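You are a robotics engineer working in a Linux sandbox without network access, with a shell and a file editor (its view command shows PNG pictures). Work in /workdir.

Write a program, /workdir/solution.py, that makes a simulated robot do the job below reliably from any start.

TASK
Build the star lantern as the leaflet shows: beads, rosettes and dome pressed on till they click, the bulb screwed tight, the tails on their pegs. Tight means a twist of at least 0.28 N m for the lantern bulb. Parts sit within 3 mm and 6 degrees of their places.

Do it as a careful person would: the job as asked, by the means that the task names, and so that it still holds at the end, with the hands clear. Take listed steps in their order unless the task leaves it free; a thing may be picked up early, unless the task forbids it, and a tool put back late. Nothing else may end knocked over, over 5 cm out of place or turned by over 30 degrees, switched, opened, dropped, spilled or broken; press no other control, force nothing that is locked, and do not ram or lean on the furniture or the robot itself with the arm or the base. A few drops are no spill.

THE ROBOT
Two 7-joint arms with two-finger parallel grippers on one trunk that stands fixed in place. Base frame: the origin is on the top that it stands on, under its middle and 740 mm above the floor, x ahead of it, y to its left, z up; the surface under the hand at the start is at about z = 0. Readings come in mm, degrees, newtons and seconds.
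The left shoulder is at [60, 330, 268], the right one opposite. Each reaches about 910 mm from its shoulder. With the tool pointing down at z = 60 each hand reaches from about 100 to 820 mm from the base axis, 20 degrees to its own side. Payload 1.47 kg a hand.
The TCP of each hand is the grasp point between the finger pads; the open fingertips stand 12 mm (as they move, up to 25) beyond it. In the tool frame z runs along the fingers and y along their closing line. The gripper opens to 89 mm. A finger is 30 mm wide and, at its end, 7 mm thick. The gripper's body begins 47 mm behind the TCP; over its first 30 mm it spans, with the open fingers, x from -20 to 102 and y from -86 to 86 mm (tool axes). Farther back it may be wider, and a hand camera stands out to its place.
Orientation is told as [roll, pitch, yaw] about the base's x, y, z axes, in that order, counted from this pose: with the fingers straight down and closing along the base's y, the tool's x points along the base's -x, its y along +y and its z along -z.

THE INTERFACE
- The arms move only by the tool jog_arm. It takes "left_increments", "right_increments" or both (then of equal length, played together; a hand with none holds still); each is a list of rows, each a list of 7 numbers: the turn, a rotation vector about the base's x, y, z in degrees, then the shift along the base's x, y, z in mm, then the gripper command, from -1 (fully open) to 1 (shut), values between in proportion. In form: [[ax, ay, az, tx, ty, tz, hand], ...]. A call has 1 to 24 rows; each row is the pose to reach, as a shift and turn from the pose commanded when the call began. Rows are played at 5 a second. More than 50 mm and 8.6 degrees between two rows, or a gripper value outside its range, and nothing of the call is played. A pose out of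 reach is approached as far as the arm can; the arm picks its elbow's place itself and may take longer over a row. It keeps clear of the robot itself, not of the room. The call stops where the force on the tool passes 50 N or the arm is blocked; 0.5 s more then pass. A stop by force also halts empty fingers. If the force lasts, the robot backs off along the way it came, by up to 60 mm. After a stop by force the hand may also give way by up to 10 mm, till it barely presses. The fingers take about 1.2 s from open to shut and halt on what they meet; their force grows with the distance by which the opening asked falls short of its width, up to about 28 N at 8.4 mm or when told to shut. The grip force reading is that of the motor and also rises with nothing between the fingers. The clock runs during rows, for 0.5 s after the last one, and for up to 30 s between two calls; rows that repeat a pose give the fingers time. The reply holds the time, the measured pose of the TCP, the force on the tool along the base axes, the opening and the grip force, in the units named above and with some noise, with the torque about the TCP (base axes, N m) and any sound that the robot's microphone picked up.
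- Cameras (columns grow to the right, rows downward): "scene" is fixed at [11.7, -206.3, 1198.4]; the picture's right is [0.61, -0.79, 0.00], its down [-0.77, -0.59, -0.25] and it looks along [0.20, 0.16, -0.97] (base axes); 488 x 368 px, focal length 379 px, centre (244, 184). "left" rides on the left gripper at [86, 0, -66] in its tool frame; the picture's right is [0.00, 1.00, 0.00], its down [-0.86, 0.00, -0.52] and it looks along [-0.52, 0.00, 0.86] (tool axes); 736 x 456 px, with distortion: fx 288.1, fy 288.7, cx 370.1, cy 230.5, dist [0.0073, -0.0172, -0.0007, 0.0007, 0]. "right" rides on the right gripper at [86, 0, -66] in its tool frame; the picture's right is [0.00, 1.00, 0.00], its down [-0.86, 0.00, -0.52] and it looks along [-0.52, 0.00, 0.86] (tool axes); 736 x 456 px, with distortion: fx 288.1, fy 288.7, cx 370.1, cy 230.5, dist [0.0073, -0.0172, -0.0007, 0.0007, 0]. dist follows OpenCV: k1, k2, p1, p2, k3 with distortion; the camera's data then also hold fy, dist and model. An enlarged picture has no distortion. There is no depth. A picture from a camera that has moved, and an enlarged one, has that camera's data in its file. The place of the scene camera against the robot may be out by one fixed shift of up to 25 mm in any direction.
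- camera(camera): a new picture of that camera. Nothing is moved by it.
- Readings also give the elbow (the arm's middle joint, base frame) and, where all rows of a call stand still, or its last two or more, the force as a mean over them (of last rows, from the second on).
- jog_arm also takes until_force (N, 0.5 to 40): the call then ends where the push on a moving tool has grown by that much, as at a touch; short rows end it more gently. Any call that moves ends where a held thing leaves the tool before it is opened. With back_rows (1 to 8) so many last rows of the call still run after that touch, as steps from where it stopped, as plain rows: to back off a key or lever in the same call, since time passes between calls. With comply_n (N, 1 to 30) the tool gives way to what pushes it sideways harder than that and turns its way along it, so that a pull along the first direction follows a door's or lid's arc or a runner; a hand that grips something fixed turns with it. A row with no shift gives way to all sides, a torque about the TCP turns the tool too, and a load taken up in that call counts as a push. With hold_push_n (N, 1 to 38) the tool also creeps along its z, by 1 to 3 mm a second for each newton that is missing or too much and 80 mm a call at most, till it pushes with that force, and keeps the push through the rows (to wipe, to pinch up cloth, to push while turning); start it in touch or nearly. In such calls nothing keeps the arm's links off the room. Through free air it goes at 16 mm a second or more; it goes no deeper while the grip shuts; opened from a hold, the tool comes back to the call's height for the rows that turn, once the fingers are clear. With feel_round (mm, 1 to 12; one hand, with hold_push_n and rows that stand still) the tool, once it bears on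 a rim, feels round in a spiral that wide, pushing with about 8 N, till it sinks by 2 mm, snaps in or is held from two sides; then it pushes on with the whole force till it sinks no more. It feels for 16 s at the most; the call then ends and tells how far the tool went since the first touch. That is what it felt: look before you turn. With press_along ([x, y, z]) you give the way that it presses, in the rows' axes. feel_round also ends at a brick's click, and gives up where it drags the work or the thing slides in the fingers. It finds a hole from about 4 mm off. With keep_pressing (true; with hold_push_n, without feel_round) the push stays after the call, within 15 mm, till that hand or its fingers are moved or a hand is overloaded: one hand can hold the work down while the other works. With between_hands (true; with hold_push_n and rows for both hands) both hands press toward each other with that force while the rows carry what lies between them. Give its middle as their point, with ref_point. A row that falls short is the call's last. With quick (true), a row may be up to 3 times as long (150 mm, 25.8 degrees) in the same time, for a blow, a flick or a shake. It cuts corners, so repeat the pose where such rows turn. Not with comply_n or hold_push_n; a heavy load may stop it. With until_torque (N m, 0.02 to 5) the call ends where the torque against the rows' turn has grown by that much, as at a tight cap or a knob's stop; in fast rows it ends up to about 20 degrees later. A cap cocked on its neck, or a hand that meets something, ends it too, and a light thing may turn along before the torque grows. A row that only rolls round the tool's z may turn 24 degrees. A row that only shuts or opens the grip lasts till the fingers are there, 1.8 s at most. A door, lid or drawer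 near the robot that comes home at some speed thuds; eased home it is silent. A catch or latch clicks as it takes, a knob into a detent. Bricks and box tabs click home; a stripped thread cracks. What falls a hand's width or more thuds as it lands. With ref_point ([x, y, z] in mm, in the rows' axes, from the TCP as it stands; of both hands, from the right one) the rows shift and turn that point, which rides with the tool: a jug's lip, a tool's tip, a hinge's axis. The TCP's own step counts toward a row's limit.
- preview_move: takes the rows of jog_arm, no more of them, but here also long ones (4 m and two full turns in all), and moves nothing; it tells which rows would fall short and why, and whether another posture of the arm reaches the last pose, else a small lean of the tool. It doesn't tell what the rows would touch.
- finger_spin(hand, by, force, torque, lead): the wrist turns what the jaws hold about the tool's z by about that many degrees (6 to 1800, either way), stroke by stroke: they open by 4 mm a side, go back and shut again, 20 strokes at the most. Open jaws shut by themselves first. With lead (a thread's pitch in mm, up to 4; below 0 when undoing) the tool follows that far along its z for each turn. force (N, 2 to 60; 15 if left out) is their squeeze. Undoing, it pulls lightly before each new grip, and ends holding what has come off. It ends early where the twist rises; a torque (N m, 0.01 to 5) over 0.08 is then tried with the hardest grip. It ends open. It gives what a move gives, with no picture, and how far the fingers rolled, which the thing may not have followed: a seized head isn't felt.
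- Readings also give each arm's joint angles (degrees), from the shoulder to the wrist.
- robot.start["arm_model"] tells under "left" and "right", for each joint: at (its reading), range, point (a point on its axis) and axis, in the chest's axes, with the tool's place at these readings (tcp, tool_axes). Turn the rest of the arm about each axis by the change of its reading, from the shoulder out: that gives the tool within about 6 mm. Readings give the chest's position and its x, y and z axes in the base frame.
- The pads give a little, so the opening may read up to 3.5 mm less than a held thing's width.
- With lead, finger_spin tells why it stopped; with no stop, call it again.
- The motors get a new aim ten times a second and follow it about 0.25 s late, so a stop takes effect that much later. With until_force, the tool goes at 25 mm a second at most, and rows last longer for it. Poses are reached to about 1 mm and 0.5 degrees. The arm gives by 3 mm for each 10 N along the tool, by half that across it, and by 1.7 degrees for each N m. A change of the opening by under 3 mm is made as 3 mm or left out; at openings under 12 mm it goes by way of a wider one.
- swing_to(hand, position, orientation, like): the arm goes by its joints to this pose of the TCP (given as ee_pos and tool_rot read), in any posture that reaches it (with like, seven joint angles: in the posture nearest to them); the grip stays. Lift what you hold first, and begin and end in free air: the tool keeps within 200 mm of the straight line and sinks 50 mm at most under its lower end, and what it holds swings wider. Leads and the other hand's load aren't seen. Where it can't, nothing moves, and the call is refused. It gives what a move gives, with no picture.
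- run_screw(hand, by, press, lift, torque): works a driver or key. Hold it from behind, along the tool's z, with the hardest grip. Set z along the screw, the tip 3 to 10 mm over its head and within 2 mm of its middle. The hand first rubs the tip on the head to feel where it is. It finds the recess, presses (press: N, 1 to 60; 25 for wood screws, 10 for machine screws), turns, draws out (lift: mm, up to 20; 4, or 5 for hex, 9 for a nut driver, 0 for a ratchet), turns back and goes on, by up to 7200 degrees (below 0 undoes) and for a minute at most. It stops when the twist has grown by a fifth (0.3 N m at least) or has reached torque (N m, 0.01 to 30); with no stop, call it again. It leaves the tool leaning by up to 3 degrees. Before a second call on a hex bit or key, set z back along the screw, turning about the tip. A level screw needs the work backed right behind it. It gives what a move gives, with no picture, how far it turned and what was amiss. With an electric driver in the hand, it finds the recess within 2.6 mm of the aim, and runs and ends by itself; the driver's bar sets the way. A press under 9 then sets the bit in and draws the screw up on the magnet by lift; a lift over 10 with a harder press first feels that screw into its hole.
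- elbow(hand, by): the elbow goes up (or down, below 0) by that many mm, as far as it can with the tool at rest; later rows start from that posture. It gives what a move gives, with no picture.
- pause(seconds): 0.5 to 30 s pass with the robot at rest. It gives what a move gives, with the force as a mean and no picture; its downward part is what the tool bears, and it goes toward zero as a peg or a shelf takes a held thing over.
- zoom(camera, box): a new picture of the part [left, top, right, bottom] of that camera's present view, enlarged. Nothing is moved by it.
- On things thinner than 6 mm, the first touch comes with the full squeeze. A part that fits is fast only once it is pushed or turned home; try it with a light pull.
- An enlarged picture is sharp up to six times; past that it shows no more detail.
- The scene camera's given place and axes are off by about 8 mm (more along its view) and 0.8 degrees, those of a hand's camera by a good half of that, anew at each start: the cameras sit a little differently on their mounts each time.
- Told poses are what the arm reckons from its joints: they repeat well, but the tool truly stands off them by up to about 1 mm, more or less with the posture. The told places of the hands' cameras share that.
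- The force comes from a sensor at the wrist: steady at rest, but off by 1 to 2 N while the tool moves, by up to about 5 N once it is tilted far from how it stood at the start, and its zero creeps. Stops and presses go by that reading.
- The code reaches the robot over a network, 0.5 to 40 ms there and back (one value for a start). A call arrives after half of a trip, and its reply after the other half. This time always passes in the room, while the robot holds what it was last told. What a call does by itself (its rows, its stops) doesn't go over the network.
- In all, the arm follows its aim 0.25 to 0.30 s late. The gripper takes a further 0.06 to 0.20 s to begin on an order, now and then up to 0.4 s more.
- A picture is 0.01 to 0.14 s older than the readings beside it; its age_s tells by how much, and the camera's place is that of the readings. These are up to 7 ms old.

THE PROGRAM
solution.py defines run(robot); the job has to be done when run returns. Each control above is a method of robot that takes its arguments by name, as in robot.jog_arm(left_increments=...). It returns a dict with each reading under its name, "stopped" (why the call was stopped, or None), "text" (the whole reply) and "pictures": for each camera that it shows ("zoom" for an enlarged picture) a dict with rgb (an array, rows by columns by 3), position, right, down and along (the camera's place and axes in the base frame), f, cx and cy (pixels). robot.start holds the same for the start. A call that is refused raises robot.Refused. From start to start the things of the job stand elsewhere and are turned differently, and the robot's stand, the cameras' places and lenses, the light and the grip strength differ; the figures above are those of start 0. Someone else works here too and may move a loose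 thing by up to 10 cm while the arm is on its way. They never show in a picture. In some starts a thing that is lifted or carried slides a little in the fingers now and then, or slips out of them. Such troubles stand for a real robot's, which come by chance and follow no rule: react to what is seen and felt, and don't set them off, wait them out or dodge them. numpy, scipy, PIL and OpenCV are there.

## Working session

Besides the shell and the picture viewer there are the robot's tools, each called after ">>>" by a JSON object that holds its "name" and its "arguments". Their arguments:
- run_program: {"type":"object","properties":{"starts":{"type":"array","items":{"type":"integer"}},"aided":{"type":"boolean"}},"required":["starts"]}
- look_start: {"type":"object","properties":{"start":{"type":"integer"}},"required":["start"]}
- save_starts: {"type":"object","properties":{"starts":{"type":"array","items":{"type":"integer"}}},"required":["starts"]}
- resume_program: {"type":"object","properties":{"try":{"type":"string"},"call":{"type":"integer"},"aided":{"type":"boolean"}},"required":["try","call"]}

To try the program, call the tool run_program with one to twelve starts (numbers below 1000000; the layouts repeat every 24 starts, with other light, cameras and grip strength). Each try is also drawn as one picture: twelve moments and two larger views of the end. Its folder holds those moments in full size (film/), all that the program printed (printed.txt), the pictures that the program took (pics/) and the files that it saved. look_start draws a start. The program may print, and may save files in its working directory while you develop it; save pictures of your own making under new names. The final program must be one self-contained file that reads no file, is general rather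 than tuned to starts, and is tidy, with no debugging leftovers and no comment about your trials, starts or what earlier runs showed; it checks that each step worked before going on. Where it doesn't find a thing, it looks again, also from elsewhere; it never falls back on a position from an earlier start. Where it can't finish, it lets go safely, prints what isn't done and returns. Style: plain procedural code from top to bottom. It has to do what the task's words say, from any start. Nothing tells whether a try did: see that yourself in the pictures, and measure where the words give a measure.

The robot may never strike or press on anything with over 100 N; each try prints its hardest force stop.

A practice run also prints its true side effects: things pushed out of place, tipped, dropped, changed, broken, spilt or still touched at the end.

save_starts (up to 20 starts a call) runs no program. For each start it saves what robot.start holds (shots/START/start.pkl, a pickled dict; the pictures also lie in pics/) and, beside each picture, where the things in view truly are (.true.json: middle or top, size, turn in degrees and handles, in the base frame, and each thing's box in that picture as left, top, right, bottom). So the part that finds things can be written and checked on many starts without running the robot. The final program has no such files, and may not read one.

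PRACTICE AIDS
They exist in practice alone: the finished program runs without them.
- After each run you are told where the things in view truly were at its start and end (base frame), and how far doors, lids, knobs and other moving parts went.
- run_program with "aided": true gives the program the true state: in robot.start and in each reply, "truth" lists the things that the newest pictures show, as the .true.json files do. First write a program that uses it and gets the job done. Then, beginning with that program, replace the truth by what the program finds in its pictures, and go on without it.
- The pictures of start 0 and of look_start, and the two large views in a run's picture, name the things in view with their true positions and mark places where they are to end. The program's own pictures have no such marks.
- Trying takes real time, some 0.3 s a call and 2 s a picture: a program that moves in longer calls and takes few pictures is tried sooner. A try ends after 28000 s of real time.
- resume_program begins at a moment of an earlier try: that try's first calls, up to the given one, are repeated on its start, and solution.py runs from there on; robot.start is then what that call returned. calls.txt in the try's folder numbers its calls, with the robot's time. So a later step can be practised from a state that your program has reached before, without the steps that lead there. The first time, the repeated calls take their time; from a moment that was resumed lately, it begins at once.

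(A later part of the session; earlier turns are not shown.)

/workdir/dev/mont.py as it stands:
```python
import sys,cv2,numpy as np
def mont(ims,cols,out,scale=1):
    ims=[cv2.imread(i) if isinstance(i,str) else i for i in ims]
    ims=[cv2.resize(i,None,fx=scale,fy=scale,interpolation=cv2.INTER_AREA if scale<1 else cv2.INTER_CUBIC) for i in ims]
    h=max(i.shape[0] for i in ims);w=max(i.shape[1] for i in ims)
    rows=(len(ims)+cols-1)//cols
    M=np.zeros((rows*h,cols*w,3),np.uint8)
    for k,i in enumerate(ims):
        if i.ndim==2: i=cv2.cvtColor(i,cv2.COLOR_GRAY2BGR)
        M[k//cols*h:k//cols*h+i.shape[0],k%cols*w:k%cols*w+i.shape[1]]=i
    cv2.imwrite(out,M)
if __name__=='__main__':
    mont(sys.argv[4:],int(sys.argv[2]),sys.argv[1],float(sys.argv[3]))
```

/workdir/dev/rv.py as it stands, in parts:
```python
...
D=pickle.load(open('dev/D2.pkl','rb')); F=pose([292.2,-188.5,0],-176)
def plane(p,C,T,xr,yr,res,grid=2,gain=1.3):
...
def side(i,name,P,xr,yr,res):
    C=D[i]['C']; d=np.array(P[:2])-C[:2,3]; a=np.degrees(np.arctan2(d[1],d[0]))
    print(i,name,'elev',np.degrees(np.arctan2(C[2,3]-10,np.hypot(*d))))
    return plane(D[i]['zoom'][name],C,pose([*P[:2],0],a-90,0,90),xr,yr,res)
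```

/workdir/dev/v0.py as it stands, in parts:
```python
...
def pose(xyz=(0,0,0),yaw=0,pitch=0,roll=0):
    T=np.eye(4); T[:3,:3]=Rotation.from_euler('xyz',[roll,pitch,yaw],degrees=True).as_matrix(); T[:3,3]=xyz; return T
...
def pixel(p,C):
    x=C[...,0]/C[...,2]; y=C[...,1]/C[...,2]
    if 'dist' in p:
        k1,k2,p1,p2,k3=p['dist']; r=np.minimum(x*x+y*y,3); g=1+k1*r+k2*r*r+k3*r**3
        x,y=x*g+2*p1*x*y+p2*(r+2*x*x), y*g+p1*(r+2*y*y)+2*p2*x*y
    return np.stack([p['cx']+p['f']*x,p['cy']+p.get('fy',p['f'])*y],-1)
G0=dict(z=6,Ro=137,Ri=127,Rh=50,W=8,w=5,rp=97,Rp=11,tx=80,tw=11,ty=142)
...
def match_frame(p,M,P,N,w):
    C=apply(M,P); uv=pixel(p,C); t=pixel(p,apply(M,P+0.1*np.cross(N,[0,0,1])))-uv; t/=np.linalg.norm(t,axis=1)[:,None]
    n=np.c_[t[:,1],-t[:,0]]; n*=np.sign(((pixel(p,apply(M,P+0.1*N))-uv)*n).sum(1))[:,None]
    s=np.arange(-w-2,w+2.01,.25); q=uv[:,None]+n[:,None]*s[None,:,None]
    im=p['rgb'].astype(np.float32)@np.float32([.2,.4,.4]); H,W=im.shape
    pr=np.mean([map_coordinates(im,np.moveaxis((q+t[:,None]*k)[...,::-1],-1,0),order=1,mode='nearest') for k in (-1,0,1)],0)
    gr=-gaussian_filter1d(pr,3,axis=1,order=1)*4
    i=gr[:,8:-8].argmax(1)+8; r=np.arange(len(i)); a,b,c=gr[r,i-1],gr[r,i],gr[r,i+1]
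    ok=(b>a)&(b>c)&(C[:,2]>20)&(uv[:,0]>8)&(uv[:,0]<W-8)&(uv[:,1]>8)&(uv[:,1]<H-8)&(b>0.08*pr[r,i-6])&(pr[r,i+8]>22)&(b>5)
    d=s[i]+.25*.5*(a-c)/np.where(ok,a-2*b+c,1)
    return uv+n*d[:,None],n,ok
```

View /workdir/pics/a.png

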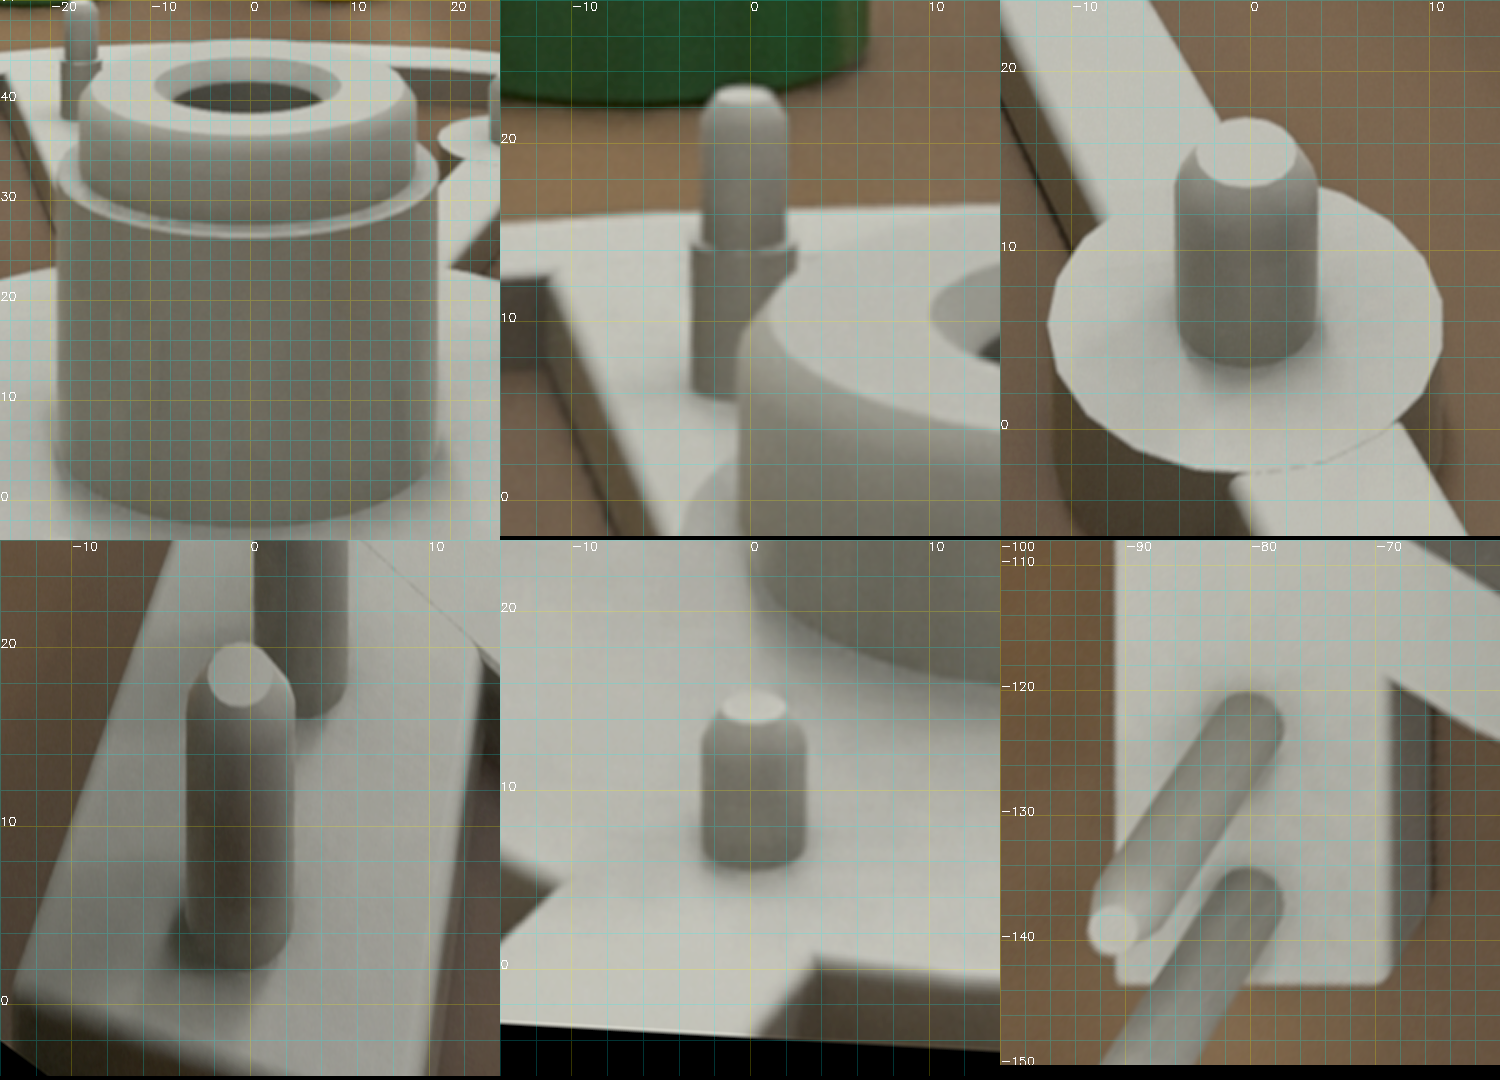

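```bash
cd /workdir; sed -i "s/return np.stack(\[p\['cx'\]+p\['f'\]\*x,p\['cy'\]+p.get/return np.stack([p['cx']-.5+p['f']*x,p['cy']-.5+p.get/" dev/v0.py; python3 - <<'E'
import sys; sys.path.insert(0,'dev')
from rv import *
out=[]
for i,d in enumerate(D):
    for n,z in d['zoom'].items():
        if n not in('hub','point','collar','bulb','tail'): continue
        H,W=z['rgb'].shape[:2]; U,V=np.meshgrid(np.arange(30,W-30,4),np.arange(30,H-30,4))
        ray=np.stack([(U+.5-z['cx'])/z['f'],(V+.5-z['cy'])/z['f'],1+0*U],-1); uv=pixel(d['wide'],ray); k=z['f']/288
        a=cv2.GaussianBlur(z['rgb'][...,1].astype(np.float32),(0,0),k*1.3)[V,U]; w=cv2.GaussianBlur(d['wide']['rgb'][...,1].astype(np.float32),(0,0),1); c=uv.mean((0,1))
        def r(x):
            q=c+(uv-c)*(1+x[2]/1000)+x[:2]; return (map_coordinates(w,[q[...,1],q[...,0]],order=1,output=float)*(x[3]+x[5]*(U-368)/1e3+x[6]*(V-228)/1e3+x[7]*((U-368)**2+(V-228)**2)/1e6)+x[4]-a).ravel()
        s=least_squares(r,[0.01,0.01,0,1,0,0,0,0]); out.append([*c,k,*s.x[:4],s.x[7]])
out=np.array(out); print(out[::4]); print(out.mean(0),out.std(0))
E
python3 dev/t1.py | grep -v '^ \|^R'
```

```text
[[368.14 230.38   4.14  -0.03  -0.03   2.86   0.87   0.02]
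 [423.36 388.23   4.85   0.11   0.1    1.55   0.81   0.06]
 [369.9  244.84   2.76  -0.09   0.02   1.16   0.86  -0.05]
 [369.38 230.86   2.73   0.08   0.02  -1.92   0.91   0.08]
 [369.34 230.35   2.65  -0.11   0.05   1.01   0.95   0.19]
 [367.75 232.34   2.37  -0.03   0.13   0.49   0.83   0.04]
 [298.08 206.44   4.3    0.09   0.03   2.06   0.9    0.13]]
[378.3  251.09   3.65  -0.04   0.08   0.77   0.88   0.04] [53.09 45.84  0.98  0.08  0.09  2.03  0.06  0.09]
{'Ri': np.float64(127.25), 'Rh': np.float64(49.58), 'W': np.float64(7.68), 'w': np.float64(4.69), 'rp': np.float64(97.16), 'Rp': np.float64(10.82), 'tx': np.float64(79.98), 'tw': np.float64(10.74), 'ty': np.float64(142.77)} [0.34 0.42] 0.08444806037632382
left cam [-2.31  0.55  7.11  0.2   0.25 -0.01 -0.43  1.7  -0.78  0.31] [0.12 0.07 0.12 0.04 0.02 0.01]
left tool [-1.98  0.64  6.88  0.18  0.21 -0.02 -0.78  1.6  -0.63  0.27] [0.1  0.11 0.1  0.05 0.03 0.04]
right cam [ 2.42  0.59  7.18  0.35 -0.34 -0.18 -0.06  0.69 -1.92  0.35] [0.38 0.39 0.27 0.08 0.11 0.03]
right tool [ 2.63  0.89  6.77  0.36 -0.36 -0.24 -0.4   0.03 -1.56  0.38] [0.37 0.36 0.33 0.08 0.1  0.02]
```

```bash
cd /workdir; sed -i "s/im=p\['rgb'\].astype(np.float32)@np.float32(\[.2,.4,.4\])/im=(255*(p['rgb'].astype(np.float32)\/255)**float(__import__('os').environ.get('GAM',2.2)))@np.float32([.2,.4,.4])/; s/(pr\[r,i+8\]>22)&(b>5)/(pr[r,i+8]>2)\&(b>3)/" dev/v0.py; for g in 1.6 2.2; do GAM=$g python3 dev/t1.py | grep -v '^ \|^R\|tool' | sed 's/np.float64//g'; done
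```

```text
{'Ri': (127.26), 'Rh': (49.58), 'W': (7.68), 'w': (4.68), 'rp': (97.15), 'Rp': (10.84), 'tx': (79.99), 'tw': (10.73), 'ty': (142.78)} [0.16 0.22] 0.0823215792245445
left cam [-2.33  0.55  7.09  0.2   0.26 -0.01 -0.42  1.71 -0.74  0.31] [0.12 0.07 0.12 0.04 0.02 0.01]
right cam [ 2.42  0.6   7.16  0.35 -0.34 -0.19 -0.05  0.7  -1.87  0.36] [0.38 0.39 0.27 0.08 0.11 0.02]
{'Ri': (127.28), 'Rh': (49.57), 'W': (7.67), 'w': (4.66), 'rp': (97.15), 'Rp': (10.85), 'tx': (80.0), 'tw': (10.72), 'ty': (142.78)} [0.   0.06] 0.08327061415723874
left cam [-2.33  0.55  7.08  0.2   0.26 -0.01 -0.42  1.72 -0.72  0.32] [0.12 0.07 0.12 0.05 0.02 0.01]
right cam [ 2.42  0.61  7.14  0.35 -0.34 -0.19 -0.04  0.7  -1.83  0.36] [0.38 0.39 0.27 0.08 0.11 0.02]
```

```bash
cd /workdir
python3 - <<'E'
import sys; sys.path.insert(0,'dev')
from rv import *
Tp=pose([346,34,8],43); Tt=pose([424,336,10],166)
a=[plane(D[i]['zoom']['point'],D[i]['C'],Tp,(-54,54),(-36,36),.125) for i in (8,10)]+[plane(D[i]['zoom']['tail'],D[i]['C'],Tt,(-58,58),(-26,26),.134) for i in (14,16)]+[plane(D[9]['zoom']['point'],D[9]['C'],pose([346,34,0],43,0,90),(-54,54),(-26,36),.125),plane(D[15]['zoom']['tail'],D[15]['C'],pose([424,336,0],166,0,90),(-58,58),(-16,26),.134)]
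mont(a,2,'pics/a.png')
for i in range(18,31):
    for n in D[i]['zoom']: print(i,n,end='; ')
a=[side(26,'bulb',[356,-398],(-20,20),(-8,52),.09),side(24,'bead',[246,-375],(-14,14),(-10,26),.056),side(24,'rosette',[300,-387],(-20,20),(-12,30),.08),side(29,'dome',[530,-540],(-30,30),(-12,66),.12),plane(D[27]['zoom']['rosette'],D[27]['C'],pose([300,-387,13],127),(-20,20),(-20,20),.08),side(12,'collar',[422,202],(-52,52),(-30,40),.21)]
mont(a,3,'pics/b.png')
E
```

```text
18 hub; 19 hub; 19 bead; 19 rosette; 20 bead; 20 rosette; 22 bulb; 22 dome; 23 bead; 23 rosette; 23 bulb; 24 bead; 24 rosette; 24 bulb; 25 bead; 25 rosette; 25 bulb; 26 bead; 26 rosette; 26 bulb; 27 rosette; 28 dome; 29 dome; 30 dome; 26 bulb elev 18.882513954035254
24 bead elev 20.951068638317196
24 rosette elev 23.659766568501052
29 dome elev 24.754186793542978
12 collar elev 22.40403468366234
```

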